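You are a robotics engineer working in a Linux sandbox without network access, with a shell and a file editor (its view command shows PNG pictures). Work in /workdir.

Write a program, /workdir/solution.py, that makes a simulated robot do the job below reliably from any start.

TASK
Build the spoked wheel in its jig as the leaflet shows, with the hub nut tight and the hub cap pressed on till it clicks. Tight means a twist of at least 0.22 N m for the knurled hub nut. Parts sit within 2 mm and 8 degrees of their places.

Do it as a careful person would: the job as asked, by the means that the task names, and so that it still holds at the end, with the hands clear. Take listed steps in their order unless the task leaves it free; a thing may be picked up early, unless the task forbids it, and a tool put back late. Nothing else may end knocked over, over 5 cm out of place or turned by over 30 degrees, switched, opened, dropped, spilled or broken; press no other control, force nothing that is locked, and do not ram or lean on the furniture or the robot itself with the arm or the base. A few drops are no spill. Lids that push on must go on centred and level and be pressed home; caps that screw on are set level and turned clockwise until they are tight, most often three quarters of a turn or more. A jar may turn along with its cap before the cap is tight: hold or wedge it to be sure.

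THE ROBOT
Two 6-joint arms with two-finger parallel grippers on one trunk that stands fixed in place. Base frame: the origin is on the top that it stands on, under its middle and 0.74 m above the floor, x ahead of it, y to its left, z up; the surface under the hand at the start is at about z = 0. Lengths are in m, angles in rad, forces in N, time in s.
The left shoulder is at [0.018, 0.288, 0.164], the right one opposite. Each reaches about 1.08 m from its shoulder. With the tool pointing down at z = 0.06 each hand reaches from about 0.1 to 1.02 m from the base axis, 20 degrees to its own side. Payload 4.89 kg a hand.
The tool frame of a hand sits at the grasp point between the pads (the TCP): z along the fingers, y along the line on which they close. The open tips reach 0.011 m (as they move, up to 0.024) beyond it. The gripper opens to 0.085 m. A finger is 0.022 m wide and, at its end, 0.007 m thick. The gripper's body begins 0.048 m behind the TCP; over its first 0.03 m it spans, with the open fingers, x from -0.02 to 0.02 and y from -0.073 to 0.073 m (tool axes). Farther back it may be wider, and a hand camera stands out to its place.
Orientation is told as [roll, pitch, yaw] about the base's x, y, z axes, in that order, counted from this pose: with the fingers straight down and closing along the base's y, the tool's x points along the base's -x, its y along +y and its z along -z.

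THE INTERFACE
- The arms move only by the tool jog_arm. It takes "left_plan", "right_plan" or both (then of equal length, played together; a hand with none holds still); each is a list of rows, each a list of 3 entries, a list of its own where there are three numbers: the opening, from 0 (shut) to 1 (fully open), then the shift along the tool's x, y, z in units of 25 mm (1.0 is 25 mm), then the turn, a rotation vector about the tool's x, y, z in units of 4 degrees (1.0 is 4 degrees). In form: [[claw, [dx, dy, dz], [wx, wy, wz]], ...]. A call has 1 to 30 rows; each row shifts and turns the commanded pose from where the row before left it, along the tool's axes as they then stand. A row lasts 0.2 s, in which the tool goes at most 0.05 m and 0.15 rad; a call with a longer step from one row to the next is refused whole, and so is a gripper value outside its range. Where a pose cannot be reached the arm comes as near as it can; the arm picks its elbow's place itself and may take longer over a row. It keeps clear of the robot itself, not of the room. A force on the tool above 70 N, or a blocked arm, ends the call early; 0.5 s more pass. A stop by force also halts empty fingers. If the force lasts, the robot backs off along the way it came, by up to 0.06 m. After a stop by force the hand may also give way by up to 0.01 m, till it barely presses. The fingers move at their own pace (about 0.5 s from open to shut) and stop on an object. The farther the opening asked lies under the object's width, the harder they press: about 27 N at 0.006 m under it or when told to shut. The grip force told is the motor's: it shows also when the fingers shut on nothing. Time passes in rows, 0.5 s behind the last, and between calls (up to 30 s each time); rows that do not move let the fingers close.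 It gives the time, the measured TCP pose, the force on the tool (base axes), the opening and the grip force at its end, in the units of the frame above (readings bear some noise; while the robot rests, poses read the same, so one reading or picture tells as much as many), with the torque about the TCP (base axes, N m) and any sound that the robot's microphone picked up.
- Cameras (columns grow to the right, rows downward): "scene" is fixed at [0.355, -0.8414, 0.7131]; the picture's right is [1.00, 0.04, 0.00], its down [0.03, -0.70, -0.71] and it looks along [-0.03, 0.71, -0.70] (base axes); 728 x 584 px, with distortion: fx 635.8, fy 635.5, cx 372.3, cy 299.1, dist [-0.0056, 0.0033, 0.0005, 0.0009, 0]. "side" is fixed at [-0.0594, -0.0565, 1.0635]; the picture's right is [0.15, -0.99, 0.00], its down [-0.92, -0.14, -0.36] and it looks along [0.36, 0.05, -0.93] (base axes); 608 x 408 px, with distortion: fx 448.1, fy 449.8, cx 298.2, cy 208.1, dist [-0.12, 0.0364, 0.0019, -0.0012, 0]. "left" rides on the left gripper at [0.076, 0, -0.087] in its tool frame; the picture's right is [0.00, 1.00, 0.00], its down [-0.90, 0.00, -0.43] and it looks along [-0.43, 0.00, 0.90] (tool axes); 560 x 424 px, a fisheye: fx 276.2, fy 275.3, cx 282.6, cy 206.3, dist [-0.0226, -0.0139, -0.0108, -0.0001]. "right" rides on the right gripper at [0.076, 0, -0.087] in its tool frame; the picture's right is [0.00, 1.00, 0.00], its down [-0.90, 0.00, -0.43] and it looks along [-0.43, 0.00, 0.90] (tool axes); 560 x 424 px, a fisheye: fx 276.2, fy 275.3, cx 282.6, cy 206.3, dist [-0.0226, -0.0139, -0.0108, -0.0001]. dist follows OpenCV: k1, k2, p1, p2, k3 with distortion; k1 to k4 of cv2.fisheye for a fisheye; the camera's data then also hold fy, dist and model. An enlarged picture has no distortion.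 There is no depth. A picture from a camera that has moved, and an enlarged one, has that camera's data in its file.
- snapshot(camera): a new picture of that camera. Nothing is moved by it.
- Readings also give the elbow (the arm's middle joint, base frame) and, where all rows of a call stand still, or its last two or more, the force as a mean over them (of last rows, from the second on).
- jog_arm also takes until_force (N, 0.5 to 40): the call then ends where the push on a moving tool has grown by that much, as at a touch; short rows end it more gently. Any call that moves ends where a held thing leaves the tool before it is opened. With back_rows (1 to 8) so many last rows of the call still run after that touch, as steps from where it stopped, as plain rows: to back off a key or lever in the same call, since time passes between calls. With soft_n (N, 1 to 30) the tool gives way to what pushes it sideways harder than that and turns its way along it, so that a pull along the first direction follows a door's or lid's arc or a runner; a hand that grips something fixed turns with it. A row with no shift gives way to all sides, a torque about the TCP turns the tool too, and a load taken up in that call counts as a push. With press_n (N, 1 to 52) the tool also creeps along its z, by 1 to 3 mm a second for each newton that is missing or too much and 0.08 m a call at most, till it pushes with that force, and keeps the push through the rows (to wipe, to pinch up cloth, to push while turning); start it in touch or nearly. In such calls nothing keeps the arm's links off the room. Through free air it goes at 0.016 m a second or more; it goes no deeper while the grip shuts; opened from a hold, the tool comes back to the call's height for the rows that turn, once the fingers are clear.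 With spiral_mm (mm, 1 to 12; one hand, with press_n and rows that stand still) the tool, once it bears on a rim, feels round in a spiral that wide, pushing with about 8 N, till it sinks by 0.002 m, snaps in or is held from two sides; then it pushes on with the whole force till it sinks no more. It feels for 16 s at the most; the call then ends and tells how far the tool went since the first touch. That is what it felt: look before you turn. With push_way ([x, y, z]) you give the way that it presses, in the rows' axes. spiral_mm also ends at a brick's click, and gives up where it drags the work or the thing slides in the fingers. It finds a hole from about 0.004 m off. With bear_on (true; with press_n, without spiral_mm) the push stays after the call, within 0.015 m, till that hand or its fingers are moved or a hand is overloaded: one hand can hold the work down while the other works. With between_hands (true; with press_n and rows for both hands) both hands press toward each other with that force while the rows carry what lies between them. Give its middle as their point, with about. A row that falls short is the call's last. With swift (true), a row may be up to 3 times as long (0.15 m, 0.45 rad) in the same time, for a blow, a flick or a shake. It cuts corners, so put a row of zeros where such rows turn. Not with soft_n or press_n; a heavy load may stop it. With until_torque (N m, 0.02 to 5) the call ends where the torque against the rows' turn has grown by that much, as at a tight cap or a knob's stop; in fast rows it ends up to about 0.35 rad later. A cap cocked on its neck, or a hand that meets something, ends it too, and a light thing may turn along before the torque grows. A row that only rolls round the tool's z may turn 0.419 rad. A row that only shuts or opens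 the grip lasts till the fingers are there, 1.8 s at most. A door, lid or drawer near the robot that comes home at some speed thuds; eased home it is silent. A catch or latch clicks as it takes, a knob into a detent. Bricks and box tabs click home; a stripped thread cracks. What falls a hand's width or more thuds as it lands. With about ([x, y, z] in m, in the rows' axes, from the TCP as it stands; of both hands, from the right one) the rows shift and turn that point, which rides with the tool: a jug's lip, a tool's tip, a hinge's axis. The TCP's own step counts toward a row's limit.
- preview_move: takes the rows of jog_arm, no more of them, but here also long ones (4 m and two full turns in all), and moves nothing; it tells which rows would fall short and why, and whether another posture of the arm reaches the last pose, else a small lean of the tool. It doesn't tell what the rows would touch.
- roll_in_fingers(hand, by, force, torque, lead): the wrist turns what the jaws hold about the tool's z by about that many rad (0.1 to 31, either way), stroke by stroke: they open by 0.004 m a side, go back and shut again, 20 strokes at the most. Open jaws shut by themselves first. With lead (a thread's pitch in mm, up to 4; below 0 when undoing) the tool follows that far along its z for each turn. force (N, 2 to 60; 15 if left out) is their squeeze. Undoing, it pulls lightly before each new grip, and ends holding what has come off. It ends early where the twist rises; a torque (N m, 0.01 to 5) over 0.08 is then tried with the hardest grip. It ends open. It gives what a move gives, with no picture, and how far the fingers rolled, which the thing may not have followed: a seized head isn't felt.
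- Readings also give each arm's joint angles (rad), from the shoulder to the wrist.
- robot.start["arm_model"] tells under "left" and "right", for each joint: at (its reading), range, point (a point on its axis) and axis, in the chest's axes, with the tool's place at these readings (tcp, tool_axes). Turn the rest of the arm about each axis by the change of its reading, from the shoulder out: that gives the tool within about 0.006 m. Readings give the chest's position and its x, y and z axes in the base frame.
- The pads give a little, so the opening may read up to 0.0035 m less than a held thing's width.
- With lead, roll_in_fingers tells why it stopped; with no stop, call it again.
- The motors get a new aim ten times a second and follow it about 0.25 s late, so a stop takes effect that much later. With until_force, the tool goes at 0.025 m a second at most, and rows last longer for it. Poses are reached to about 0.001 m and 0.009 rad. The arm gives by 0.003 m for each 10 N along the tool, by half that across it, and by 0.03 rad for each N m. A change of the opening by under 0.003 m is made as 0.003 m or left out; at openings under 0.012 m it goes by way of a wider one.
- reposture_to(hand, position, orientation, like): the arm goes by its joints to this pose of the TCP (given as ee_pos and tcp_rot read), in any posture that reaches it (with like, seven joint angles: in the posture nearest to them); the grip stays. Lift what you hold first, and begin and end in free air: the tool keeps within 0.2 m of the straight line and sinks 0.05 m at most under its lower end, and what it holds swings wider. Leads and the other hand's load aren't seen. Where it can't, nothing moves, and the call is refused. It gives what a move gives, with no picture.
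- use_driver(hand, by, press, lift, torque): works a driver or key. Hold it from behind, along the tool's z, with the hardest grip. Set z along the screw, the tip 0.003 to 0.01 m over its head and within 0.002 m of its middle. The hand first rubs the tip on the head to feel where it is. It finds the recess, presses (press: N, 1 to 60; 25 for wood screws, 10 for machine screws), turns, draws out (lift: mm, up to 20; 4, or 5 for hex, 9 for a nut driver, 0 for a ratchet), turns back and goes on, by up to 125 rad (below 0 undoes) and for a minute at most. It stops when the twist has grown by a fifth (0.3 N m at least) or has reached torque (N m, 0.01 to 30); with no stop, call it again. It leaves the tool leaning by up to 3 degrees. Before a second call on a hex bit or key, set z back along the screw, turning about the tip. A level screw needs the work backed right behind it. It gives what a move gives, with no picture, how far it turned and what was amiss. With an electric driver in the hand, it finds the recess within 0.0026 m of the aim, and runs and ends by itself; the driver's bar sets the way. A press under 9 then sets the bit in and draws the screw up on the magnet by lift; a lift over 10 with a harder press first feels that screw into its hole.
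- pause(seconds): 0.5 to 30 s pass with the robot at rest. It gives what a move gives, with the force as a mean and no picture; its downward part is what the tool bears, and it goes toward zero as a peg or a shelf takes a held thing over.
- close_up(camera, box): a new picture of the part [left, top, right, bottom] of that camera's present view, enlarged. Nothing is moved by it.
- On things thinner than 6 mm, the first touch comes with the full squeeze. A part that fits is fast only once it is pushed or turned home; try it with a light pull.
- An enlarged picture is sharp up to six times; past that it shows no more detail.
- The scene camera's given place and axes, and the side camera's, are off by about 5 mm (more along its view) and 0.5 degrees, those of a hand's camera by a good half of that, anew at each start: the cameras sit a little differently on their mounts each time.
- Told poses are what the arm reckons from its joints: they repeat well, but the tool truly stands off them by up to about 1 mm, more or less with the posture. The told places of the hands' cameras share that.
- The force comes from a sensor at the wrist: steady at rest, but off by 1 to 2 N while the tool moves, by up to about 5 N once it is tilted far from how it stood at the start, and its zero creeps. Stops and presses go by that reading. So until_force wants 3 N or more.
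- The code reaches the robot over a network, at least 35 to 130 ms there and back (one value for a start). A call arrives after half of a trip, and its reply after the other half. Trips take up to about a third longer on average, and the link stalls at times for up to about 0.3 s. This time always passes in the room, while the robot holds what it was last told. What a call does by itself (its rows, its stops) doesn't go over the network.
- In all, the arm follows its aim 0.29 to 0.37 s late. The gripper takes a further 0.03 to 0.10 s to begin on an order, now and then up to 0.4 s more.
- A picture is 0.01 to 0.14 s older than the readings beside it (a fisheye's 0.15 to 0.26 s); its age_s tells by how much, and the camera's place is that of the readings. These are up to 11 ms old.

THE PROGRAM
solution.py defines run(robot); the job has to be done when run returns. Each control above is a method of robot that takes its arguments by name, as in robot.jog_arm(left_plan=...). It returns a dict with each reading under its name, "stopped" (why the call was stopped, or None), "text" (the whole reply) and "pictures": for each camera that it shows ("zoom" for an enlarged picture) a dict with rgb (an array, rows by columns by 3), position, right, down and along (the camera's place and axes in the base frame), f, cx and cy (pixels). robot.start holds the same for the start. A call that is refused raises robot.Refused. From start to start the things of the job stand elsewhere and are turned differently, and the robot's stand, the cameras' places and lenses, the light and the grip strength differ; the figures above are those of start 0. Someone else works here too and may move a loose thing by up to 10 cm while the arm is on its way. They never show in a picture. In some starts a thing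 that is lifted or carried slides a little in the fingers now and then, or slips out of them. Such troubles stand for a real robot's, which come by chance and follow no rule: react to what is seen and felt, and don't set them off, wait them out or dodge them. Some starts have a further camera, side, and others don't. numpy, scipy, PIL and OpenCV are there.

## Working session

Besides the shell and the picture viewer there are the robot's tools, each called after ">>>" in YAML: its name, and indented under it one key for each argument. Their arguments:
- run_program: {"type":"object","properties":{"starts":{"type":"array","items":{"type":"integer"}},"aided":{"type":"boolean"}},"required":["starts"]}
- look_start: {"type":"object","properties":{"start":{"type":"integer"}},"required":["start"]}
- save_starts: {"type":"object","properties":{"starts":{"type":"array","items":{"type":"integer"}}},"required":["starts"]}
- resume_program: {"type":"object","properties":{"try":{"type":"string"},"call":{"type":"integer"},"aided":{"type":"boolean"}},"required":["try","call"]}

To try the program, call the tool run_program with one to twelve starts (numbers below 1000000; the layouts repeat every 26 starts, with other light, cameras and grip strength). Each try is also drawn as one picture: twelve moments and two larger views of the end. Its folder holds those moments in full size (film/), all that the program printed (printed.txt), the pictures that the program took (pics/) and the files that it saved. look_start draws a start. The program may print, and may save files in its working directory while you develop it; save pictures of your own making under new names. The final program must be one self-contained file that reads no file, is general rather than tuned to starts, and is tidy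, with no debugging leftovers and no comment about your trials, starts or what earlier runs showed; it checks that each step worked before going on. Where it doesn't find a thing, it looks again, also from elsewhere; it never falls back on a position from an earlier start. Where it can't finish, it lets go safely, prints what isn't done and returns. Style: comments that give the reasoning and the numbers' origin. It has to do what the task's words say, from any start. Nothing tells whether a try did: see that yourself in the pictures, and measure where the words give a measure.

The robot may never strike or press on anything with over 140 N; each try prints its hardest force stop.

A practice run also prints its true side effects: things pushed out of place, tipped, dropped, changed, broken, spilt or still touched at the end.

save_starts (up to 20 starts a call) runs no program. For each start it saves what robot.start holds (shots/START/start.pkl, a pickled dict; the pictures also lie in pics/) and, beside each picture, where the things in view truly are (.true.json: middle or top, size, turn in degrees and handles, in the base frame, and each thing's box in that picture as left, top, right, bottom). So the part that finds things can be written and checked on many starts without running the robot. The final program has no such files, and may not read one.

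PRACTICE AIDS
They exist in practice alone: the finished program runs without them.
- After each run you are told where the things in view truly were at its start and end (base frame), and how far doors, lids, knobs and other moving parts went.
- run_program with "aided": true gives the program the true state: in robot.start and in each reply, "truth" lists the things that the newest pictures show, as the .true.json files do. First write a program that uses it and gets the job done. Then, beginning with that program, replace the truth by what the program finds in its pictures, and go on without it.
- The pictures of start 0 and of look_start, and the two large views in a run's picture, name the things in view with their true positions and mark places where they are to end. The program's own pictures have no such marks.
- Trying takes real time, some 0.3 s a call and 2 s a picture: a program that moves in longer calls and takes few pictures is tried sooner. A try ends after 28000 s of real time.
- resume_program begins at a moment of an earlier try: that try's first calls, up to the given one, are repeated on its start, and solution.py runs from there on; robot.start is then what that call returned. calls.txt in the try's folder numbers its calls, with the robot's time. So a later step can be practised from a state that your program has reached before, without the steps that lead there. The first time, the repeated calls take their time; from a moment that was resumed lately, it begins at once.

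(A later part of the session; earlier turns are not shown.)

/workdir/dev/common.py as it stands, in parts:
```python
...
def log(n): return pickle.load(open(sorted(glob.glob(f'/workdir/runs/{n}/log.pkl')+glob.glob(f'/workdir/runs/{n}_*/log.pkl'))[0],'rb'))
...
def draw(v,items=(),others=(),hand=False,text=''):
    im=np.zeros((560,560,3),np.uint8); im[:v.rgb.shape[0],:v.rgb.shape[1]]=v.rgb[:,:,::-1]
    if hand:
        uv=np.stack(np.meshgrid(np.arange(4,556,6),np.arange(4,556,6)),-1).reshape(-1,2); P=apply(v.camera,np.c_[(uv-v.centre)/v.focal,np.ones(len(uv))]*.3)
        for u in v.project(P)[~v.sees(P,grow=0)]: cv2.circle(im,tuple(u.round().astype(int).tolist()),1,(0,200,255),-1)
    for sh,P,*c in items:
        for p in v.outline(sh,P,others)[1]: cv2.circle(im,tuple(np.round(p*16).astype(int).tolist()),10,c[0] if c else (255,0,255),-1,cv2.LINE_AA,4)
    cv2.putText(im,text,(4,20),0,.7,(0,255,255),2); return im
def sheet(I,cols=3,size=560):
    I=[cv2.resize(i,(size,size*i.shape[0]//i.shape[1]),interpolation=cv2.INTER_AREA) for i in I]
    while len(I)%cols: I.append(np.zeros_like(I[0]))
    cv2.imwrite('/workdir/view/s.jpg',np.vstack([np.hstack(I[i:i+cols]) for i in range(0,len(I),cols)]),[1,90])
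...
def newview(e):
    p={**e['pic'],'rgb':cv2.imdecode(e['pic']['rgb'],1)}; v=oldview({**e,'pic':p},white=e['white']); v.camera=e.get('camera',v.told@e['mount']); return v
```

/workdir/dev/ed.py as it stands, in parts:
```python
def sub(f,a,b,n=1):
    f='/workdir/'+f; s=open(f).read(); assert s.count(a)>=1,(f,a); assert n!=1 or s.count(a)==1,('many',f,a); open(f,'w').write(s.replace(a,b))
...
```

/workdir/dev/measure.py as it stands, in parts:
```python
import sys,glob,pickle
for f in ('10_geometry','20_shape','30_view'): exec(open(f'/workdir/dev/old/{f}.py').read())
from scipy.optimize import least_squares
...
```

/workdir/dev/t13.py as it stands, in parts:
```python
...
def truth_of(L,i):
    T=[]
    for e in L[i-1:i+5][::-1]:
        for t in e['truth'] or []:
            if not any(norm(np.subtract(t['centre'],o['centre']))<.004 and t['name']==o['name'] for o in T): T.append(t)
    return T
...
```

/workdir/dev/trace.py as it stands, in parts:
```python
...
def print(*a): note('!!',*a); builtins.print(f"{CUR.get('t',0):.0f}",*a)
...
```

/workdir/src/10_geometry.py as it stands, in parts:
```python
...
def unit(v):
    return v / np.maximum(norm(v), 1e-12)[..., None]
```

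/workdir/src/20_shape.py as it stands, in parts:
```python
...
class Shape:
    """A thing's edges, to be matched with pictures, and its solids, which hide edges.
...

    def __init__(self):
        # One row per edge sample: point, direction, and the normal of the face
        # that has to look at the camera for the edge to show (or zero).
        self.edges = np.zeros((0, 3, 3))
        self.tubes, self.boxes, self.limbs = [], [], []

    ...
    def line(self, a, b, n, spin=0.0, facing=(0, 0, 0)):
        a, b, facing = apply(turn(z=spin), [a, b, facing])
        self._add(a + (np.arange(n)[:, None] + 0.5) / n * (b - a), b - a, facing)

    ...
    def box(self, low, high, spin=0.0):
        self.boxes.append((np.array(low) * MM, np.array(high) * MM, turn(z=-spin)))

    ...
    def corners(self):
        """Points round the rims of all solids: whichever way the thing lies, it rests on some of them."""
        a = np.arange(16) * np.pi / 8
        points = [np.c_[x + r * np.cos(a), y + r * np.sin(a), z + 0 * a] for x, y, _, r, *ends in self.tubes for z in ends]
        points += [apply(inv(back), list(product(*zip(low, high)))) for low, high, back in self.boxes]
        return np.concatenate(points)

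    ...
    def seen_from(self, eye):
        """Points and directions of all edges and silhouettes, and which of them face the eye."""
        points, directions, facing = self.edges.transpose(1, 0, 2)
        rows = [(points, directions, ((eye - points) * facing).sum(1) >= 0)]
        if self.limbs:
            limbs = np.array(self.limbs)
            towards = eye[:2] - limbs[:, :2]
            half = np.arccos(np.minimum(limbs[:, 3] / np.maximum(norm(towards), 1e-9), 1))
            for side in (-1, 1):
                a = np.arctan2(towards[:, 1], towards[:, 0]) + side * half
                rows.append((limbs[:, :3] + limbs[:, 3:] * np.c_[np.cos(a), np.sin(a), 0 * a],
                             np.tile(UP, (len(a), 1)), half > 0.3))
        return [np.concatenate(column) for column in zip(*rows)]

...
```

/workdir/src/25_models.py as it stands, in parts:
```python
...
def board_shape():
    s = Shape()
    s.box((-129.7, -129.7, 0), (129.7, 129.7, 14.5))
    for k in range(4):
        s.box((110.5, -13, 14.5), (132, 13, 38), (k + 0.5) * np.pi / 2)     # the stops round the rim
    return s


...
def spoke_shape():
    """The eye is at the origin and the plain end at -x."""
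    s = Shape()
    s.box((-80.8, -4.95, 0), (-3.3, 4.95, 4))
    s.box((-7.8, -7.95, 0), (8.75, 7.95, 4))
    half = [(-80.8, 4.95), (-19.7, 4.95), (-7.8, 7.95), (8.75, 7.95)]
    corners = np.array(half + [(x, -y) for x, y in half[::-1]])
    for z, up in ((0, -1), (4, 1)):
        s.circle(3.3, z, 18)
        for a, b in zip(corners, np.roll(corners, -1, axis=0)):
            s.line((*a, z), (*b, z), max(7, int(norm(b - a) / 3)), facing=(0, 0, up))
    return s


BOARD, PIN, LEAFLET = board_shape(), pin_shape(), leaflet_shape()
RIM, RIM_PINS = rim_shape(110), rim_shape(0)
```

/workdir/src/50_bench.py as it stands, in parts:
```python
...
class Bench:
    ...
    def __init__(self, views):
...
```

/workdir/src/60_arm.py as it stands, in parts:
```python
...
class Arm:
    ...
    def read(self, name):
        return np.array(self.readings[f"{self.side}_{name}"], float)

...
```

```bash
cd /workdir; sed -n 251,603p src/80_job.py
```

```text
                seat, others = self.seats(step)[0], bench.things(self.done[step])
                in_view = len(view.outline(SPOKE.shape, seat, others)[0]) > 50
                if in_view and locate(view, SPOKE, seat, 2 * MM, 0.03, others)[1] < 0.5:
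                    unseated.append(step)
        return unseated

    def guide(self, step):
        return next(part for part in self.bench.parts if part.kind is step.guide)

    def seats(self, step):
        """The poses, all alike, in which the step's part sits right."""
        rim = self.bench.rim @ turn(z=step.spin)
        guide = self.guide(step).place if step.guide else self.bench.pin
        if step.kind is SPOKE:      # from its pin to the middle of its slot, 20 mm out from the hub's axis
            pin = apply(rim, (PIN_CIRCLE, 0, 0))
            slot = yaw_of(rim) + wrap(yaw_of(guide) - yaw_of(rim), FIFTH)
            x, y = pin[:2] - guide[:2, 3] - 20 * MM * np.array([np.cos(slot), np.sin(slot)])
            return [shift(*pin[:2], step.height * MM) @ turn(z=np.arctan2(y, x))]
        return [shift(*guide[:2, 3], step.height * MM) @ turn(z=yaw_of(rim) + spin)
                for spin in np.arange(0, 6.2, step.kind.period or np.pi / 8)]

    # ---- handling

    def fits(self, grasp, part, step):
        """Whether the hand, holding the part so, has reach and room at one of its seats."""
        tools = [shift(z=10 * MM) @ seat @ inv(part.place) @ grasp.tool for seat in self.seats(step)]
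        pairs = ([tool, self.over_wheel(tool)] for tool in tools)
        return any(all(joints_for(grasp.side, tool, -0.03) is not None for tool in pair)
                   and self.bench.room(grasp.side, pair, grasp.opening, part, clutter=False).min() > 3 * MM for pair in pairs)

    def choose(self, part, step):
        """Yields (cost, grasp) for the grasps from which a part can be set in or set down, the best first."""
        grasps = grasps_of(self.bench, part, self.arm)[:150]
        while grasps:
            costs = [grasp.cost + 1.2 * (grasp.side != self.arm.side) for grasp in grasps]      # changing arms is slow
            grasp = grasps.pop(np.argmin(costs))
            if grasp.set_down is not None or self.fits(grasp, part, step):
                if self.bench.in_wheel(part):
                    grasp.way_out = self.bench.way_out(part, grasp.tool, grasp.width)
                if grasp.way_out is not None:
                    yield min(costs), grasp

    def approach(self, part, step):
        """Picks a grasp, puts its arm to work, and returns the grasp and the way to stand off from it."""
        for _, grasp in self.choose(part, step):
            self.use(grasp.side)
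            arm, behind = self.arm, grasp.tool @ shift(z=-STAND_OFF)
            arm.claw, descent = grasp.opening, straight(behind, grasp.tool)
            if close_by(arm.tool, behind):
                if arm.can_follow([behind, *descent]):
                    return grasp, straight(arm.tool, behind)
            elif poses := self.route(arm, behind, descent):
                return grasp, poses
        self.bench.ruled_out.append((part.kind, part.middle))
        raise Lost(part, "seems to lie where no hand can get at it")

    def take(self, part, step):
        """Looks at a part from the posture in which it will be taken, so that the arm's errors cancel, and lifts it."""
        for look in range(3):
            grasp, poses = self.approach(part, step)
            if look and close_by(self.arm.tool, poses[-1]):
                break
            self.arm.move([*poses, poses[-1]])
            before = part.middle
            self.look_at(part)
            grasp.tool = shift(*part.middle - before) @ grasp.tool
        arm, kind, self.grasp = self.arm, part.kind, grasp
        tips = grasp.tool @ shift(z=tip_reach(grasp.width))        # they go fast only while clear of part and clutter
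        sunk = max(-apply(inv(tips) @ part.place, kind.shape.corners)[:, 2].min(), (tips[2, 3] - CLUTTER_TOP) / tips[2, 2])
        arm.settle(grasp.tool @ shift(z=-min(sunk + 6 * MM, STAND_OFF)))
        fault = self.close_on(part, grasp)
        if fault:
            self.bench.tried.append(grasp.tool)
            arm.part = None
            arm.grip(grasp.opening)
            arm.move(straight(arm.tool, poses[-1]))
            raise Lost(part, fault)
        free = raised(arm.tool, grasp.tool[2, 3] + 0.04 + 0.02 * self.bench.in_wheel(part))
        arm.move(through(arm.tool, free, lifted(grasp.tool)))

    def close_on(self, part, grasp):
        """Feels its way down round the part and grips it. Returns what went wrong, if anything did."""
        arm = self.arm
        if arm.touch(grasp.tool) and norm((arm.tool - grasp.tool)[:3, 3]) > 2.5 * MM:
            return "could not be reached, as the fingers met something"
        arm.grip(grasp.width - SQUEEZE)
        if abs(arm.read("opening") - grasp.width) > 2.5 * MM:
            return "was not between the fingers as they closed"
        x, _, z = (inv(arm.tool) @ grasp.tool)[:3, 3]     # the pads centre the part; the hand's other errors stay
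        arm.part, arm.hold = part, shift(x, 0, z) @ inv(grasp.tool) @ part.place
        # What lies in the wheel may be caught in it, and must not take the wheel along. No part weighs over 4 N.
        if arm.follow(grasp.way_out, until_force=10):
            return "is caught in the wheel"
        return None

    def ways_to_mat(self):
        """Yields routes to just over free patches of the mat where a hand can take the held part better."""
        arm, bench, part = self.arm, self.bench, self.arm.part
        lean, bank = self.grasp.set_down or (0, 0)
        attitude = turn(x=bank) @ fingers_down(0, 0, 0, 0, lean) if self.grasp.set_down else inv(arm.hold)
        turned = [turn(z=k * np.pi / 6) @ attitude for k in range(12)]
        held = [Part(part.kind, tool @ arm.hold) for tool in turned]
        turned = [shift(*-it.middle[:2], 15 * MM - it.foot) @ tool for it, tool in zip(held, turned)]
        spots = MAP[::5, ::5][(bench.bare & (MAP[..., 0] > 0.1) & (np.abs(MAP[..., 1]) < 0.46))[::5, ::5]]
        spots = spots[[joints_for(arm.side, fingers_down(x, y, 0.03), -0.04) is not None for x, y, _ in spots]]
        cramped = 0.06 - bench.gaps(np.c_[spots, np.full(len(spots), part.kind.shape.radius)], part)
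        for spot in spots[np.argsort(norm(spots - part.middle) + norm(spots - bench.rim[:3, 3]) + 25 * cramped)][:100]:
            for tool in self.easiest(arm, [shift(*spot) @ tool for tool in turned], 12 * MM)[:4]:
                down = shift(z=-15 * MM) @ tool
                part.place = Part(part.kind, down @ arm.hold).laid_on(0)
                if (self.room(arm, [down @ shift(z=-STAND_OFF)])[0] > 12 * MM
                        and any(grasp.cost < max(self.grasp.cost - 1, 4) for grasp in grasps_of(bench, part, arm))):
                    yield self.route(arm, tool, [down])

    def set_down(self):
        """Sets the held part on the mat or, failing that, back where it was taken."""
        arm, part = self.arm, self.arm.part
        poses = next(filter(None, islice(self.ways_to_mat(), 20)), None)
        if poses:
            arm.move(poses)
            arm.touch(shift(z=-30 * MM) @ poses[-1], force=4)
            part.place = part.laid_on(0)
        else:
            if not close_by(arm.tool, lifted(self.grasp.tool)):
                self.go(lifted(self.grasp.tool))
            arm.move(straight(arm.tool, shift(z=0.04) @ self.grasp.tool))
            arm.touch(self.grasp.tool, force=4)
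            self.bench.tried.append(self.grasp.tool)
        arm.let_go()
        arm.move(straight(arm.tool, arm.tool @ shift(z=-STAND_OFF)))

    def fetch(self, step):
        """Ends with a part for the step held so that it can go straight to its seat."""
        parts = self.bench.loose(step.kind)
        if not parts:
            raise Trouble(f"no {step.kind.name} is to be seen")
        # A spoke that has strayed from its rack is in the way of others, so it goes first, from the top down.
        if strays := [part for part in parts if not part.rests_on(RACK_TOP)]:
            part = max(strays, key=lambda p: p.middle[2])
        else:
            part = min(parts, key=lambda p: next(self.choose(p, step), [99])[0])
        for _ in range(5):
            among_spokes = part.kind not in (HUB, SPOKE) and self.bench.in_wheel(part)
            self.take(part, step)
            if self.grasp.set_down is None and not among_spokes:
                return part
            self.set_down()
            if among_spokes and self.bench.loose(NUT):
                self.check_spokes()
        raise Trouble(f"the {part.kind.name} can't be brought upright")

    def feel_for_seat(self, target, kind):
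        """Lowers the held part toward its seat, and tells whether it got there."""
        arm, below = self.arm, shift(z=-3 * MM) @ target
        home = target[2, 3] + (1.8 if kind is NUT else 3) * MM      # from 3 mm it drops in, but the nut has a shoulder there
        arm.touch(below)
        # Dragged over an edge, the round parts rock and creep in the fingers, so they first try spot by spot.
        for offset in sorted(grid(1.2 * MM, 0.8 * MM), key=norm)[1:]:
            if arm.tool[2, 3] > home and not kind.period:
                arm.move([shift(z=3 * MM) @ arm.tool, shift(*offset) @ raised(target, arm.tool[2, 3] + 3 * MM)])
                arm.touch(shift(*offset) @ below, force=4)
        for _ in range(2):
            if arm.tool[2, 3] > home:
                arm.follow([arm.tool] * 5, press_n=10, spiral_mm=3, push_way=(-arm.tool[2, :3]).tolist())
        return arm.tool[2, 3] < home

    def set_in(self, step):
        """Brings the held part into its seat, and ends with it bearing there, still held."""
        arm, kind = self.arm, step.kind
        for attempt in range(3):
            self.go(*self.easiest(arm, [self.over_wheel(seat @ inv(arm.hold)) for seat in self.seats(step)]))
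            self.look_in_hand(doubt=attempt > 0)
            self.look_at_wheel(step)
            target = min((seat @ inv(arm.hold) for seat in self.seats(step)),
                         key=lambda tool: norm(rotvec(inv(arm.tool) @ tool)))
            tips = hand_balls(kind.width)[:6]
            tips[:, :3] = apply(shift(z=2 * MM) @ target, tips[:, :3])
            if self.bench.gaps(tips, arm.part, clutter=False).min() < 0:
                raise Trouble(f"the {kind.name} has slid too far in the fingers")
            above = shift(z=kind.entry + 5 * MM) @ target
            arm.move(through(arm.tool, raised(above, CRUISE - 0.02), above))
            arm.settle(above)
            if self.feel_for_seat(target, kind):
                return
            arm.settle(raised(arm.tool, CRUISE))
        raise Trouble(f"the {kind.name} won't go into its seat")

    def check_seat(self, part, step):
        """Looks whether the part, let go, lies as it should. Its seat has under 1 mm of play."""
        arm, kind = self.arm, part.kind
        arm.move(straight(arm.tool, raised(arm.tool, CRUISE)))
        arm.claw = max(arm.claw, 0.05)
        self.go(self.over_wheel(arm.tool))
        part.place = seat = min(self.seats(step), key=lambda s: norm(rotvec(inv(part.place) @ s)))
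        view = arm.close_up(part.middle, kind.shape.radius + 10 * MM)
        part.place, _ = locate(view, kind, seat, 4 * MM, 0.15, self.bench.things(part))
        if support([view], kind.shape, part.place, self.bench.things(part)) < 0.4:
            raise Lost(part, "is not in its seat")
        if apart(kind.shape, part.place, seat) > 2 * MM:
            self.look_at_wheel(step)        # setting the part in may have shifted the wheel in its jig
            if min(apart(kind.shape, part.place, seat) for seat in self.seats(step)) > 2.6 * MM:
                raise Trouble(f"the {kind.name} lies askew in its seat")

    def check_spokes(self):
        """If a spoke has left its seat, takes off again what lies over that seat."""
        unseated = self.unseated_spokes()
        for step in unseated:
            self.bench.parts.remove(self.done.pop(step))
        if unseated:
            self.last_seen = None
            raise Trouble(f"{unseated[0].name} was knocked out of its seat")
        for step in reversed(STEPS):
            if step in self.done and step.height > self.to_do[0].height:
                part = self.done.pop(step)
                part.built = False
                self.take(part, step)
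                self.set_down()

    def steady_rim(self, helper):
        """Makes the helper press on the rim, which lies loose in the jig, with its shut fingertips."""
        bench = self.bench
        sweep = Shape()         # the room that the other hand needs while it turns the nut
        sweep.tube(0, 80, 95, 400)
        sweep.tube(0, 115, 145, 215)
        helper.claw, tools = 0.0, []
        for bearing, lean in product(np.radians(np.arange(30, 151, 15)), (0.7, 0.8)):
            # Leaning outward with the camera underneath, the fingertips' outer edge is their lowest.
            outward = -bearing * MIRROR[helper.side][1, 1]
            point = apply(shift(*bench.rim[:3, 3]) @ turn(z=outward), (RIM_RADIUS + MM, 0, RIM_TOP + 12 * MM))
            tools.append(fingers_down(*point, outward + np.pi, -lean) @ shift(-10 * MM, 0, -tip_reach(0)))
        rooms = bench.room(helper.side, tools, 0.0, more=[(sweep, bench.rim)])
        sideways = [abs(tool[1, 2]) for tool in tools]
        order = np.argsort(-np.minimum(rooms, 6 * MM) - np.multiply(sideways, MM))
        above = self.go(*[tools[k] for k in order if rooms[k] > 0], arm=helper)
        helper.settle(above)
        helper.touch(shift(z=-20 * MM) @ above)
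        helper.follow([helper.tool] * 6, press_n=15, bear_on=True, push_way=(-above[2, :3]).tolist())
        return above

    def run_nut_down(self, nut):
        """Turns the nut till it is tight, and feels whether it has come down on the cover."""
        arm, rolled = self.arm, 0.0
        arm.claw = NUT.width + 12 * MM
        tools = [fingers_down(*nut.middle[:2], CRUISE, np.pi / 2 * MIRROR[arm.side][1, 1] + a) for a in (0, 0.4, -0.4)]
        grip = apply(nut.place, np.array(NUT.grips[0]) * MM)
        target = pose(grip, self.go(*tools)[:3, :3]) @ pad_offset(NUT, NUT.width, [(0, 1)])
        arm.settle(shift(z=15 * MM) @ target)
        arm.touch(target)
        while "torque" not in str(arm.readings["stopped"]):
            # The thread has 5 mm to go at a pitch of 1.5 mm, which is 20 rad.
            if rolled > 30 or "nothing" in str(arm.readings["stopped"]):
                raise Trouble("the nut doesn't get tight")
            rolled += max(arm.roll(by=12, lead=1.5, torque=NUT_TWIST), 3)
        arm.claw = NUT.width + 12 * MM
        arm.settle(shift(z=12 * MM) @ target)
        arm.grip(29 * MM)       # just clear of the hub's shaft, over the nut's top
        arm.touch(target, force=4)
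        if arm.tool[2, 3] - tip_reach(29 * MM) > NUT_TOP + 2.2 * MM:
            arm.grip(NUT.width + 12 * MM)
            arm.touch(target)
            arm.roll(by=-25, lead=-1.5)
            arm.let_go()
            raise Trouble("the nut jammed before it was down, and was undone again")
        nut.place = shift(z=NUT_TOP - 11 * MM - nut.foot) @ nut.place

    def tighten_nut(self, nut):
        """One hand holds the rim down, lest the wheel turn along, while the other turns the nut."""
        arm, helper = self.arm, self.arms[OTHER[self.arm.side]]
        self.use(helper.side)
        above = self.steady_rim(helper)
        self.arm = arm
        try:
            self.run_nut_down(nut)
        finally:
            arm.move(straight(arm.tool, raised(arm.tool, CRUISE)))
            helper.move(straight(helper.tool, shift(z=0.02) @ above))
            self.go(arm.ready)
            self.use(arm.side)

    def press_cap(self, cap):
        """Presses on the cap's crown with the shut fingertips till it clicks."""
        arm = self.arm
        crown = apply(cap.place, (0, 0, 22.5 * MM))
        on_crown = fingers_down(*crown, yaw_of(arm.tool @ FINGERS_DOWN)) @ shift(z=-tip_reach(0))
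        arm.grip(0)
        arm.move(straight(arm.tool, raised(on_crown, CRUISE)))
        arm.settle(shift(z=10 * MM) @ on_crown)
        arm.touch(shift(z=-4 * MM) @ on_crown, force=4)
        if abs(arm.tool[2, 3] - on_crown[2, 3]) < 2.5 * MM:     # otherwise it is cocked or gone, and is not to be forced
            for force in (20, 35, 52):      # push fits take 5 to 45 N
                if not arm.clicked:
                    arm.follow([arm.tool] * 8, press_n=force)
        arm.settle(raised(arm.tool, CRUISE + 0.01))
        if not arm.clicked:
            raise Trouble("the cap did not click")

    def do_step(self, step):
        part = self.fetch(step)
        self.arm.clicked = False
        self.set_in(step)
        self.arm.let_go()
        self.check_seat(part, step)
        if step.kind is NUT:
            self.tighten_nut(part)
        if step.kind is CAP:
            self.press_cap(part)
        self.done[step], part.built = part, True

    def do(self):
        for arm in self.arms.values():
            arm.move(through(arm.tool, raised(arm.tool, arm.ready[2, 3]), arm.ready))
            if arm is not self.arm:
                arm.park()
        setbacks = 0
        while self.to_do and setbacks < 6:
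            try:
                if self.arm.part:
                    self.set_down()
                if setbacks or not self.bench:
                    self.take_stock()
                if self.bench.loose(NUT) and (setbacks or self.to_do[0].kind is not SPOKE):
                    self.check_spokes()
                self.do_step(self.to_do[0])
            except (Trouble, self.robot.Refused) as trouble:
                print(f"{self.to_do[0].name}: {trouble}")
                setbacks += 1
                if isinstance(trouble, Lost):
                    self.bench.parts.remove(trouble.part)
                    self.last_seen = trouble.part.middle
            else:
                self.bench.tried, setbacks = [], 0

    def withdraw(self):
        """Sets down what is still held, and takes the hand up and away from the work."""
        with suppress(Trouble, self.robot.Refused):
            if self.arm.part:
                self.set_down()
        with suppress(Trouble, self.robot.Refused):
            if self.bench:
                self.go(self.arm.ready, raised(self.arm.tool, 0.25))


def run(robot):
    job = Job(robot)
    try:
        job.do()
    except (Trouble, robot.Refused) as trouble:
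        print(trouble)
    job.withdraw()
    if job.to_do:
        print("Not done:", ", ".join(step.name for step in job.to_do))
    else:
        print("The wheel is built, the nut is tight and the cap has clicked.")
```

```bash
cd /workdir; cat dev/common.py dev/t13.py dev/t15.py dev/drops.py dev/trace.py; ls runs | tail -30
```

```text
import glob,pickle,sys,time
for f in sorted(glob.glob('/workdir/src/[1-9]*.py')): exec(compile(open(f).read(),f,'exec'))
np.set_printoptions(precision=3,suppress=True,linewidth=220)
def log(n): return pickle.load(open(sorted(glob.glob(f'/workdir/runs/{n}/log.pkl')+glob.glob(f'/workdir/runs/{n}_*/log.pkl'))[0],'rb'))
def white_of(rgb):
    x=np.concatenate([rgb[315:345,60:130],rgb[315:345,435:505]]).reshape(-1,3); return np.median(x/np.maximum(x.mean(1,keepdims=True),1),0)
def oldview(e,m=np.zeros(6),white=(1,1,1)):
    p=e['pic']; R=Rotation.from_matrix(np.c_[p['right'],p['down'],p['along']]).as_matrix(); T=pose(e['tool'][:3,3],R@CAMERA_MOUNT[:3,:3].T)
    v=View(p,T@CAMERA_MOUNT,nudge(m),white,[(gripper_shape(e['op']),T)]); v.tool=T; return v
def draw(v,items=(),others=(),hand=False,text=''):
    im=np.zeros((560,560,3),np.uint8); im[:v.rgb.shape[0],:v.rgb.shape[1]]=v.rgb[:,:,::-1]
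    if hand:
        uv=np.stack(np.meshgrid(np.arange(4,556,6),np.arange(4,556,6)),-1).reshape(-1,2); P=apply(v.camera,np.c_[(uv-v.centre)/v.focal,np.ones(len(uv))]*.3)
        for u in v.project(P)[~v.sees(P,grow=0)]: cv2.circle(im,tuple(u.round().astype(int).tolist()),1,(0,200,255),-1)
    for sh,P,*c in items:
        for p in v.outline(sh,P,others)[1]: cv2.circle(im,tuple(np.round(p*16).astype(int).tolist()),10,c[0] if c else (255,0,255),-1,cv2.LINE_AA,4)
    cv2.putText(im,text,(4,20),0,.7,(0,255,255),2); return im
def sheet(I,cols=3,size=560):
    I=[cv2.resize(i,(size,size*i.shape[0]//i.shape[1]),interpolation=cv2.INTER_AREA) for i in I]
    while len(I)%cols: I.append(np.zeros_like(I[0]))
    cv2.imwrite('/workdir/view/s.jpg',np.vstack([np.hstack(I[i:i+cols]) for i in range(0,len(I),cols)]),[1,90])
SH={k.name:k.shape for k in KINDS}; SH.update(RIM=RIM,PIN=PIN); KD={k.name:k for k in KINDS}
def newview(e):
    p={**e['pic'],'rgb':cv2.imdecode(e['pic']['rgb'],1)}; v=oldview({**e,'pic':p},white=e['white']); v.camera=e.get('camera',v.told@e['mount']); return v
exec(open('dev/common.py').read())
cv2.setNumThreads(1)
# offline find_strays:  t13.py RUN[:idx,idx] ...
I=[]
def truth_of(L,i):
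    T=[]
    for e in L[i-1:i+5][::-1]:
        for t in e['truth'] or []:
            if not any(norm(np.subtract(t['centre'],o['centre']))<.004 and t['name']==o['name'] for o in T): T.append(t)
    return T
def bench_at(r,L,i):
    B=Bench.__new__(Bench); B.__dict__.update(pickle.load(open(f'runs/{r}/bench.pkl','rb'))); e=L[i]
    B.rim=B.pin=e['hunt']['rim']; B.parts=[Part(KD[n],p,b) for n,p,b in e['parts']]; B.ruled_out=[]; B.tried=[]; return B
_sl=Bench.settle_lead; SL=[]
def sl(self,*a):
    r=_sl(self,*a); SL.append(r); return r
Bench.settle_lead=sl
if __name__=='__main__':
  for a in sys.argv[1:]:
    r,_,w=a.partition(':'); L=log(r)
    for i,e in enumerate(L):
        if 'hunt' not in e or w and str(i) not in w.split(','): continue
        B=bench_at(r,L,i); V=[newview(L[k]) for k in(i,i+2,i+4)]; old=list(B.parts); t=time.time(); SL.clear(); B.find_strays(V,e['hunt']['centre'],.14); T=truth_of(L,i)
        new=[p for p in B.parts if p not in old]
        print(r,i,f'{time.time()-t:.0f}s',[(round(float(s),2),round(np.degrees(tilt_of(p)))) for s,p in sorted(SL,key=lambda x:-x[0])[:6]],end=' ')
        for p in new:
            x=min([x for x in T if x['name'].endswith(p.kind.name)],key=lambda x:norm(p.middle-x['centre']),default=None)
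            print(p.kind.name,(p.middle*1e3).round(),x and ((p.middle-x['centre'])*1e3).round(),x and x['tilt'],end=' ')
        print(); I.append(draw(V[0],[(p.kind.shape,p.place) for p in new],text=f'{r} {i}'))
  sheet(I,4,390)
import sys; a=sys.argv[1:]; sys.argv=['x']; __name__='x'
exec(open('dev/t13.py').read())
r=a[0]; L=log(r); i=int(a[1]); e=L[i]; B=bench_at(r,L,i); V=[newview(L[k]) for k in(i,i+2,i+4)]; n=len(B.parts)
B.find_strays(V,e['hunt']['centre'],.14); part=B.parts[-1]; print(part.kind.name,part.middle,np.degrees(tilt_of(part.place)),[(round(float(s),2),round(np.degrees(tilt_of(p)))) for s,p in sorted(SL,key=lambda x:-x[0])[:5]])
class A: tool=e['tool']; side=e['hand']; joints=joints_for(e['hand'],e['tool'],.05)
t=time.time(); G=grasps_of(B,part,A); print(len(G),round(time.time()-t,1),[(g.side,round(g.cost,1),g.set_down,round(g.width*1e3),round(g.opening*1e3),round(B.room(g.side,[g.tool],g.opening,part,clutter=False)[0]*1e3,1)) for g in G[:4]])
sheet([draw(v,[(part.kind.shape,part.place)],B.things(part)) for v in V],3,500)
if G and B.in_wheel(part): t=time.time(); k,W=next(((k,W) for k,g in enumerate(G) if (W:=B.way_out(part,g.tool,g.width))),(0,[])); G=G[k:]; print("grasp",k,G[0].width); print([((w-G[0].tool)[:3,3]*1e3).round().astype(int).tolist() for w in W],time.time()-t)
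if G and B.in_wheel(part):
    for w in [G[0].tool]+W: 
        q=Part(part.kind,w@inv(G[0].tool)@part.place); f=hand_balls(G[0].width)[:18]
        print(round(B.gaps_round(q,part,False).min()*1e3,1),round(B.gaps(np.c_[apply(w,f[:,:3]),f[:,3]],part,clutter=False).min()*1e3,1),end=' | ')


# ---- DEV ONLY: opens the fingers on the way to the wheel, to practise picking things up again
RNG=None; CHANCE=dict(hub=.4,spoke=.25,ring=.5,cover=.6,nut=.6,bush=.7,cap=.8); DONE=set()
_go=Job.go
def go(self,*targets,arm=None):
    global RNG
    a=self.arm; step=self.to_do[0] if self.to_do else None
    if RNG is None: RNG=np.random.default_rng(int(self.robot.start['pictures']['left']['rgb'].sum())%2**31)
    if a.part and STACK and STACK[-1]=='set_in' and step.name not in DONE:
        DONE.add(step.name)
        if RNG.random()<CHANCE[step.kind.name] and (P:=next(filter(None,(self.route(a,t) for t in targets)),None)):
            k=min(int(RNG.random()*2*len(P)),len(P)); P=[a.tool]+P; P=P[:k+1]+[P[k]@shift(*(inv(P[k])@P[min(k+1,len(P)-1)])[:3,3]*.3)]*3; k+=1; plan=a.plan(P[-30:] if len(P)<=30 else (a.follow(P[:-10]),P[-10:])[1])
            for row in plan[a.side+'_plan'][-3:]: row[0]=float((a.part.kind.width+.014)/WIDE_OPEN)
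            a.readings.update(self.robot.jog_arm(**plan)); part,a.part=a.part,None; part.place=a.tool@a.hold; a.claw=part.kind.width+.014
            raise Lost(part,f'DROPPED at {(part.middle*1e3).round()}')
    return _go(self,*targets,arm=arm)
Job.go=go
_ts=Job.look_round
def lr(self,p):
    CUR['lr']=CUR.get('lr',{}); n=CUR['lr'][self.to_do[0].name]=CUR['lr'].get(self.to_do[0].name,0)+1
    if n>7: raise SystemError('too many hunts')
    return _ts(self,p)
Job.look_round=lr


# ---- DEV ONLY
import pickle,traceback,time,functools,builtins
np.set_printoptions(precision=1,suppress=True,linewidth=200)
LOG=[]; TR=[]; _run=run; STACK=[]; CUR={}
def note(*a): TR.append(f"{CUR.get('t',0):6.1f} "+' '.join(map(str,a)))
def print(*a): note('!!',*a); builtins.print(f"{CUR.get('t',0):.0f}",*a)
def nm(shape): return next((k.name for k in KINDS if k.shape is shape),None) or next(n for n in('RIM','PIN','RIM_PINS') if globals()[n] is shape)
def fmt(T): return f"{T[:3,3]*1e3} yaw {np.degrees(yaw_of(T)):.1f} tilt {np.degrees(tilt_of(T)):.1f}"
def traced(cls,name,after=None,quiet=False):
    if not hasattr(cls,name): return
    f=getattr(cls,name)
    def g(self,*a,**k):
        STACK.append(name)
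        if not quiet: note(name,*[getattr(x,'name',None) or (x.kind.name+' '+fmt(x.place) if isinstance(x,Part) else x if isinstance(x,(str,float)) else '') for x in a])
        try:
            r=f(self,*a,**k)
            if after: after(self,r,*a)
            return r
        finally: STACK.pop()
    setattr(cls,name,g)
_view=Arm.view
def view(self,p):
    v=_view(self,p); v.entry=dict(tag=STACK[-1] if STACK else '',t=CUR.get('t'),hand=self.side,pic={**p,'rgb':cv2.imencode('.png',np.ascontiguousarray(p['rgb']))[1]},tool=self.tool,op=float(self.read('opening')),white=self.white,mount=self.mount_error,fits=[],hold=self.hold if self.part else None,truth=CUR.get('truth'),
      parts=[(q.kind.name,q.place.copy(),q.built) for q in CUR['job'].bench.parts] if CUR['job'].bench else []); v.idx=len(LOG); LOG.append(v.entry); return v
Arm.view=view
_fit=fit
def fit(views,shape,place,spread,reach=2*MM,others=(),*a,**k):
    r=_fit(views,shape,place,spread,reach,others,*a,**k)
    if 'find_missing' not in STACK and 'find_strays' not in STACK:
        s=support(views,shape,r,others); kind=next((k for k in KINDS if k.shape is shape),None)
        for v in views: v.entry['fits'].append((nm(shape),r,s,place)); v.entry['camera']=v.camera
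        note(f"    #{views[-1].idx} {STACK[-1]} {nm(shape)} {fmt(r)} sup {s:.2f}",'')
    return r
for n in('do_step','survey','look_round','set_down','tighten_nut','press_cap','steady_rim'): traced(Job,n)
for n in('look_at','look_at_wheel','check_seat','unseated_spokes'): traced(Job,n,quiet=True)
traced(Job,'take',lambda s,r,*a: note('  took',(g:=s.grasp).side,fmt(g.tool@FINGERS_DOWN),g.set_down,f'cost {g.cost:.1f} op',s.arm.read('opening'),s.arm.read('gripper_force')))
traced(Job,'calibrate',lambda s,r: note('  mount',s.arm.mount_error[:3,3]*1e3,rotvec(s.arm.mount_error)*1e3))
traced(Job,'run_nut_down',quiet=True)
traced(Job,'set_in',lambda s,r,step: note('  seated',fmt(s.arm.part.place),f'short {s.arm.part.place[2,3]*1e3-step.height:.1f}'),quiet=True)
_fm=Bench.find_missing
def fm(self,*a):
    old=list(self.parts); STACK.append('find_missing')
    try: _fm(self,*a)
    finally: STACK.pop()
    if len(old)<16: note('  parts',len(self.parts),' '.join(f'{p.kind.name}{(p.middle*1e3).round().astype(int)}' for p in self.parts if p not in old))
Bench.find_missing=fm
_fs=Bench.find_strays; _sl=Bench.settle_lead
def fs(self,views,centre,radius):
    views[0].entry['hunt']=dict(centre=centre,rim=self.rim,board=self.board,leaflet=self.leaflet); old=list(self.parts); t=time.process_time(); STACK.append('find_strays'); CUR['sl']=[]
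    try: _fs(self,views,centre,radius)
    finally: STACK.pop()
    views[0].entry['found']=[(p.kind.name,p.place) for p in self.parts if p not in old]
    note(f'  strays #{views[0].idx}',centre*1e3,'gone',[p.kind.name for p in old if p not in self.parts],'new',[f'{p.kind.name} {p.middle*1e3} yaw {np.degrees(yaw_of(p.place)):.0f} tilt {np.degrees(tilt_of(p.place)):.0f}' for p in self.parts if p not in old],np.round(sorted(CUR['sl'])[::-1][:4],2).tolist(),f'{time.process_time()-t:.0f}s')
def sl(self,*a):
    r=_sl(self,*a); CUR['sl'].append(r[0]); return r
Bench.find_strays=fs; Bench.settle_lead=sl
traced(Arm,'touch',lambda s,r,T,*a: note('    touch',bool(r),(s.tool-T)[:3,3]*1e3,'F',s.read('contact_force')),quiet=True)
_lih=Job.look_in_hand
def lih(self,*a,**k):
    STACK.append('in_hand'); h=self.arm.hold; m=self.arm.part.kind.shape.middle
    try: r=_lih(self,*a,**k)
    finally: STACK.pop()
    note('  inhand',(apply(self.arm.hold,m)-apply(h,m))*1e3,np.degrees(rotvec(self.arm.hold@inv(h)))); return r
Job.look_in_hand=lih
_init=Job.__init__
def init(self,robot): CUR['job']=self; self.bench=None; _init(self,robot)
Job.__init__=init
class Spy:
    def __init__(s,r): s.r=r; s.start=r.start; s.Refused=r.Refused
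    def __getattr__(s,n):
        def g(**k):
            r=getattr(s.r,n)(**k); CUR['t']=r.get('t',CUR.get('t',0)); CUR['n']=CUR.get('n',0)+1
            if r.get('truth'): CUR['truth']=r['truth']
            if r.get('heard') or (r.get('stopped') and 'as much as was asked' not in r['stopped']) or n=='roll_in_fingers' or 'press_n' in k or 'until_torque' in k:
                h=k.get('hand') or ('left' if 'left_plan' in k else 'right')
                note('    *',n,CUR['n'],{a:b for a,b in k.items() if 'plan' not in a and a!='push_way'},'|',r.get('stopped'),'|',r.get('heard'),r.get('fingers rolled',''),np.array(r[h+'_ee_pos'])*1e3,r[h+'_contact_force'],r[h+'_wrist_torque'],r[h+'_opening'])
            if n=='preview_move' and 'fall short' in r['text']: CUR['short']=CUR.get('short',0)+1
            return r
        return g
def run(robot):
    try: _run(Spy(robot))
    except SystemError as e: print(e)
    except Exception: print(traceback.format_exc()[-700:])
    finally:
        b=CUR['job'].bench
        print('END left',len(CUR['job'].to_do),'cpu',round(time.process_time()),'refusals',CUR.get('short',0))
        open('trace.txt','w').write('\n'.join(TR)+'\n'); pickle.dump(LOG,open('log.pkl','wb'))
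        if b: pickle.dump({k:v for k,v in b.__dict__.items() if isinstance(v,np.ndarray)},open('bench.pkl','wb'))
021_start13
021_start14
021_start17
021_start21
021_start23
021_start24
021_start4
021_start8
022_start21
023_start13
023_start2
023_start21
024_start11
024_start13
024_start23
024_start5
025_start12
025_start14
025_start2
025_start21
025_start23
025_start3
025_start7
025_start9
026_start15
026_start16
026_start18
026_start19
026_start20
026_start25
```

```bash
cd /workdir; cat > dev/t16.py <<'EOF'
import sys; a=sys.argv[1:]; sys.argv=['x']; __name__='x'
exec(open('dev/t13.py').read())
# show raw hunts with truth
I=[]
for x in a:
    r,i=x.split(':'); L=log(r); i=int(i); V=[newview(L[k]) for k in(i,i+2,i+4)]
    T=[t for t in truth_of(L,i) if 'spoke' in t['name'] and t['centre'][2]>0.025 and t.get('tilt',0)>5]
    print(T)
    I+=[draw(v,[]) for v in V]
sheet(I,3,560)
EOF
python3 dev/t16.py 026_start16:35 026_start19:36
```

```text
[{'name': 'steel spoke', 'centre': [0.342, -0.018, 0.032], 'size': [0.09, 0.016, 0.004], 'yaw': -129.0, 'tilt': 79, 'foot_top_z': [0.012, 0.052]}]
[{'name': 'steel spoke', 'centre': [0.255, -0.048, 0.032], 'size': [0.09, 0.016, 0.004], 'yaw': -74.0, 'tilt': 85, 'foot_top_z': [0.012, 0.052]}]
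```

View /workdir/view/s.jpg

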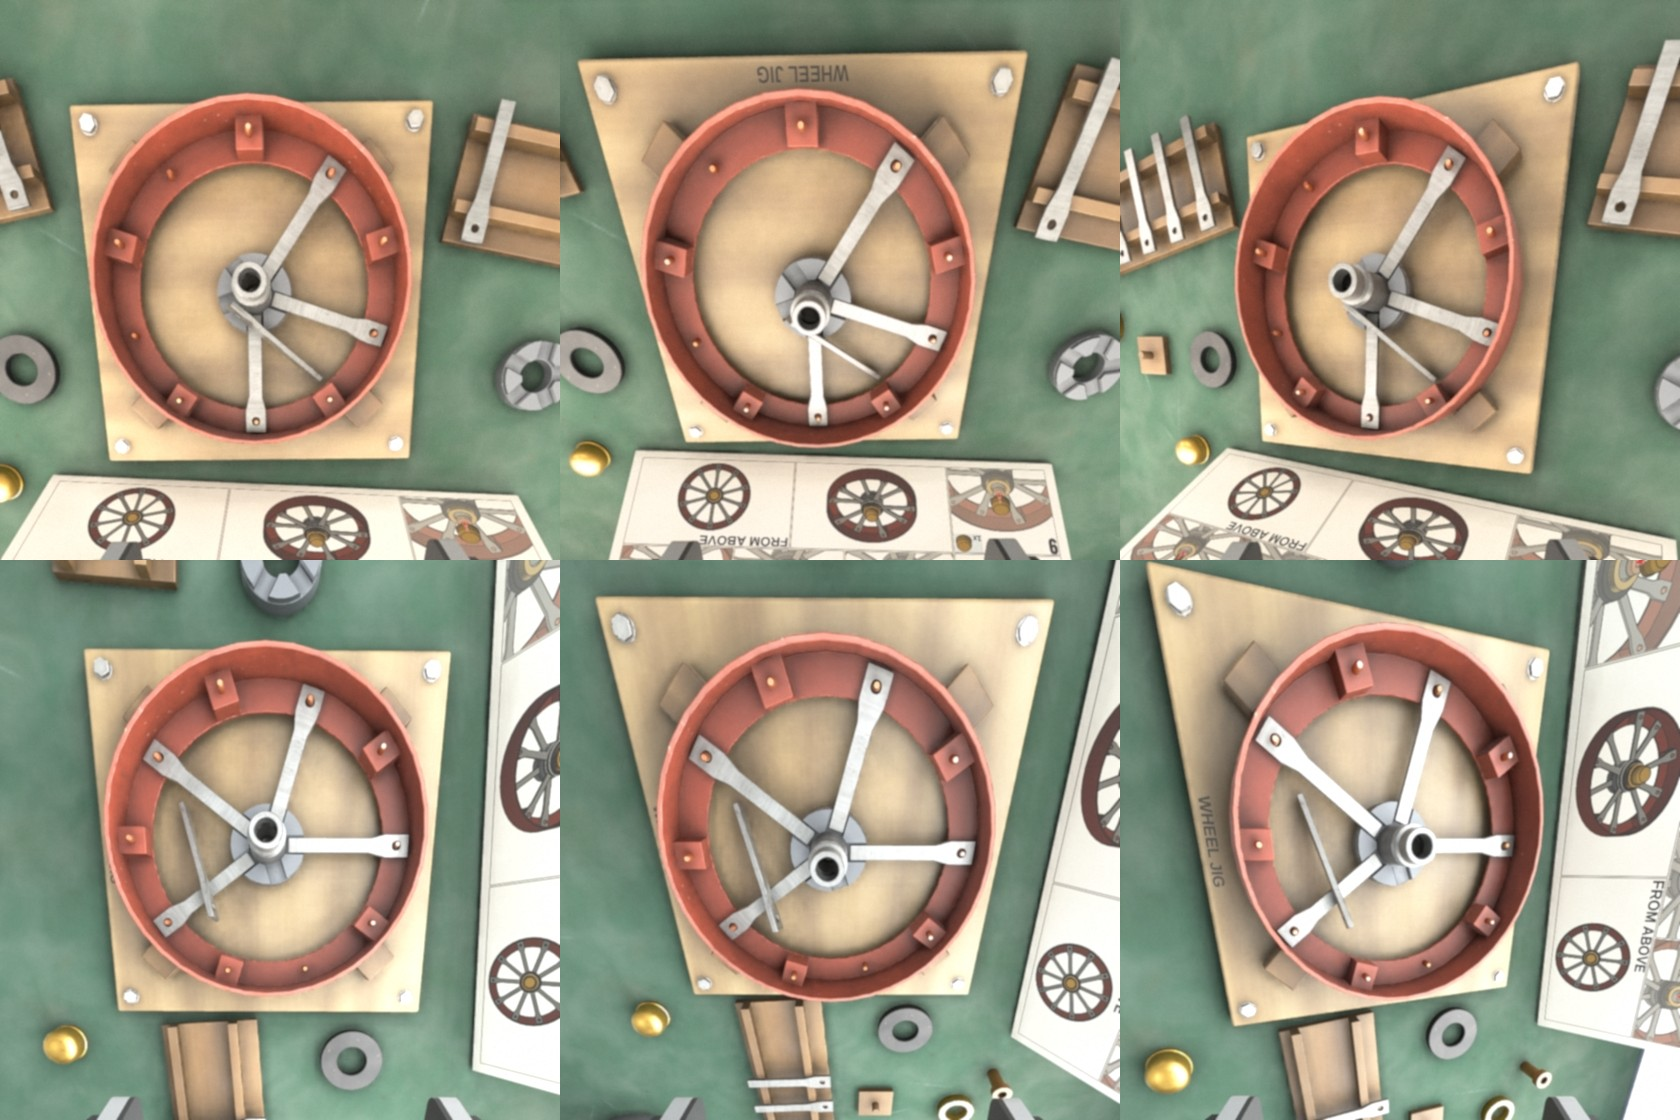

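```bash
cd /workdir; cp -r src dev/old/src_e13; cat dev/ed.py; cat > /tmp/e14.py <<'EOF'
exec(open('/workdir/dev/ed.py').read())
sub('20_shape','''    def __init__(self):
        # One row per edge sample: point, direction, and the normal of the face
        # that has to look at the camera for the edge to show (or zero).
        self.edges = np.zeros((0, 3, 3))
''','''    def __init__(self, grace=0.0):
        # One row per edge sample: point, direction, and the normal of the face (or zero) that has to
        # look at the camera for the edge to show, or at most by the sine `grace` away from it.
        self.edges, self.grace = np.zeros((0, 3, 3)), grace
''')
sub('20_shape','''        rows = [(points, directions, ((eye - points) * facing).sum(1) >= 0)]
''','''        rays = unit(eye - points)
        end_on = np.abs((rays * directions).sum(1)) > 0.8
        rows = [(points, directions, ((rays * facing).sum(1) >= -self.grace) & ~end_on)]
''')
sub('25_models','''    s = Shape()
    s.box((-80.8''','''    s = Shape(grace=0.55)       # the edges of its lower face show only when it is seen nearly edge on
    s.box((-80.8''')
sub('25_models','''facing=(0, 0, up))
    return s
''','''facing=(0, 0, up))
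    for x, y in corners[[0, 3, 4, 7]]:
        s.line((x, y, 0.5), (x, y, 3.5), 5, facing=(0, np.sign(y), 0))
    return s
''')
EOF
python3 /tmp/e14.py; python3 dev/t13.py 026_start16:35 026_start19:36
```

```text
def sub(f,a,b,n=1):
    f='/workdir/'+f; s=open(f).read(); assert s.count(a)>=1,(f,a); assert n!=1 or s.count(a)==1,('many',f,a); open(f,'w').write(s.replace(a,b))
def cut(f,a,b,new):
    f='/workdir/'+f; s=open(f).read(); i=s.index(a); j=s.index(b,i+1) if b else len(s); open(f,'w').write(s[:i]+new+s[j:])
026_start16 35 23s [(0.61, 88), (0.4, 79), (0.36, 81), (0.36, 85), (0.3, 88), (0.21, 79)] spoke [362.   9.  33.] [20. 27.  1.] 79 
026_start19 36 36s [(0.48, 82), (0.44, 79), (0.42, 85), (0.4, 85), (0.34, 84), (0.34, 89)] Traceback (most recent call last):
  File "/tmp/e14.py", line 2, in <module>
    sub('20_shape','''    def __init__(self):
    ~~~^^^^^^^^^^^^^^^^^^^^^^^^^^^^^^^^^^^^^^
            # One row per edge sample: point, direction, and the normal of the face
            ^^^^^^^^^^^^^^^^^^^^^^^^^^^^^^^^^^^^^^^^^^^^^^^^^^^^^^^^^^^^^^^^^^^^^^^
    ...<5 lines>...
            self.edges, self.grace = np.zeros((0, 3, 3)), grace
            ^^^^^^^^^^^^^^^^^^^^^^^^^^^^^^^^^^^^^^^^^^^^^^^^^^^
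    ''')
    ^^^^
  File "<string>", line 2, in sub
FileNotFoundError: [Errno 2] No such file or directory: '/workdir/20_shape'
```

```bash
cd /workdir; cat > dev/ed.py <<'EOF'
def _p(f): return '/workdir/'+(f if '/' in f else f'src/{f}.py')
def sub(f,a,b,n=1):
    f=_p(f); s=open(f).read(); assert s.count(a)>=1,(f,a); assert n!=1 or s.count(a)==1,('many',f,a); open(f,'w').write(s.replace(a,b))
def cut(f,a,b,new):
    f=_p(f); s=open(f).read(); i=s.index(a); j=s.index(b,i+1) if b else len(s); open(f,'w').write(s[:i]+new+s[j:])
EOF
python3 /tmp/e14.py; python3 dev/t13.py 026_start16:35 026_start19:36
```

```text
026_start16 35 26s [(0.68, 78), (0.67, 78), (0.56, 79), (0.55, 87), (0.52, 78), (0.48, 78)] spoke [358.   2.  25.] [16. 20. -7.] 79 
026_start19 36 38s [(0.63, 79), (0.51, 84), (0.49, 88), (0.45, 79), (0.41, 88), (0.36, 0)] spoke [253. -51.  27.] [-2. -3. -5.] 85 
```

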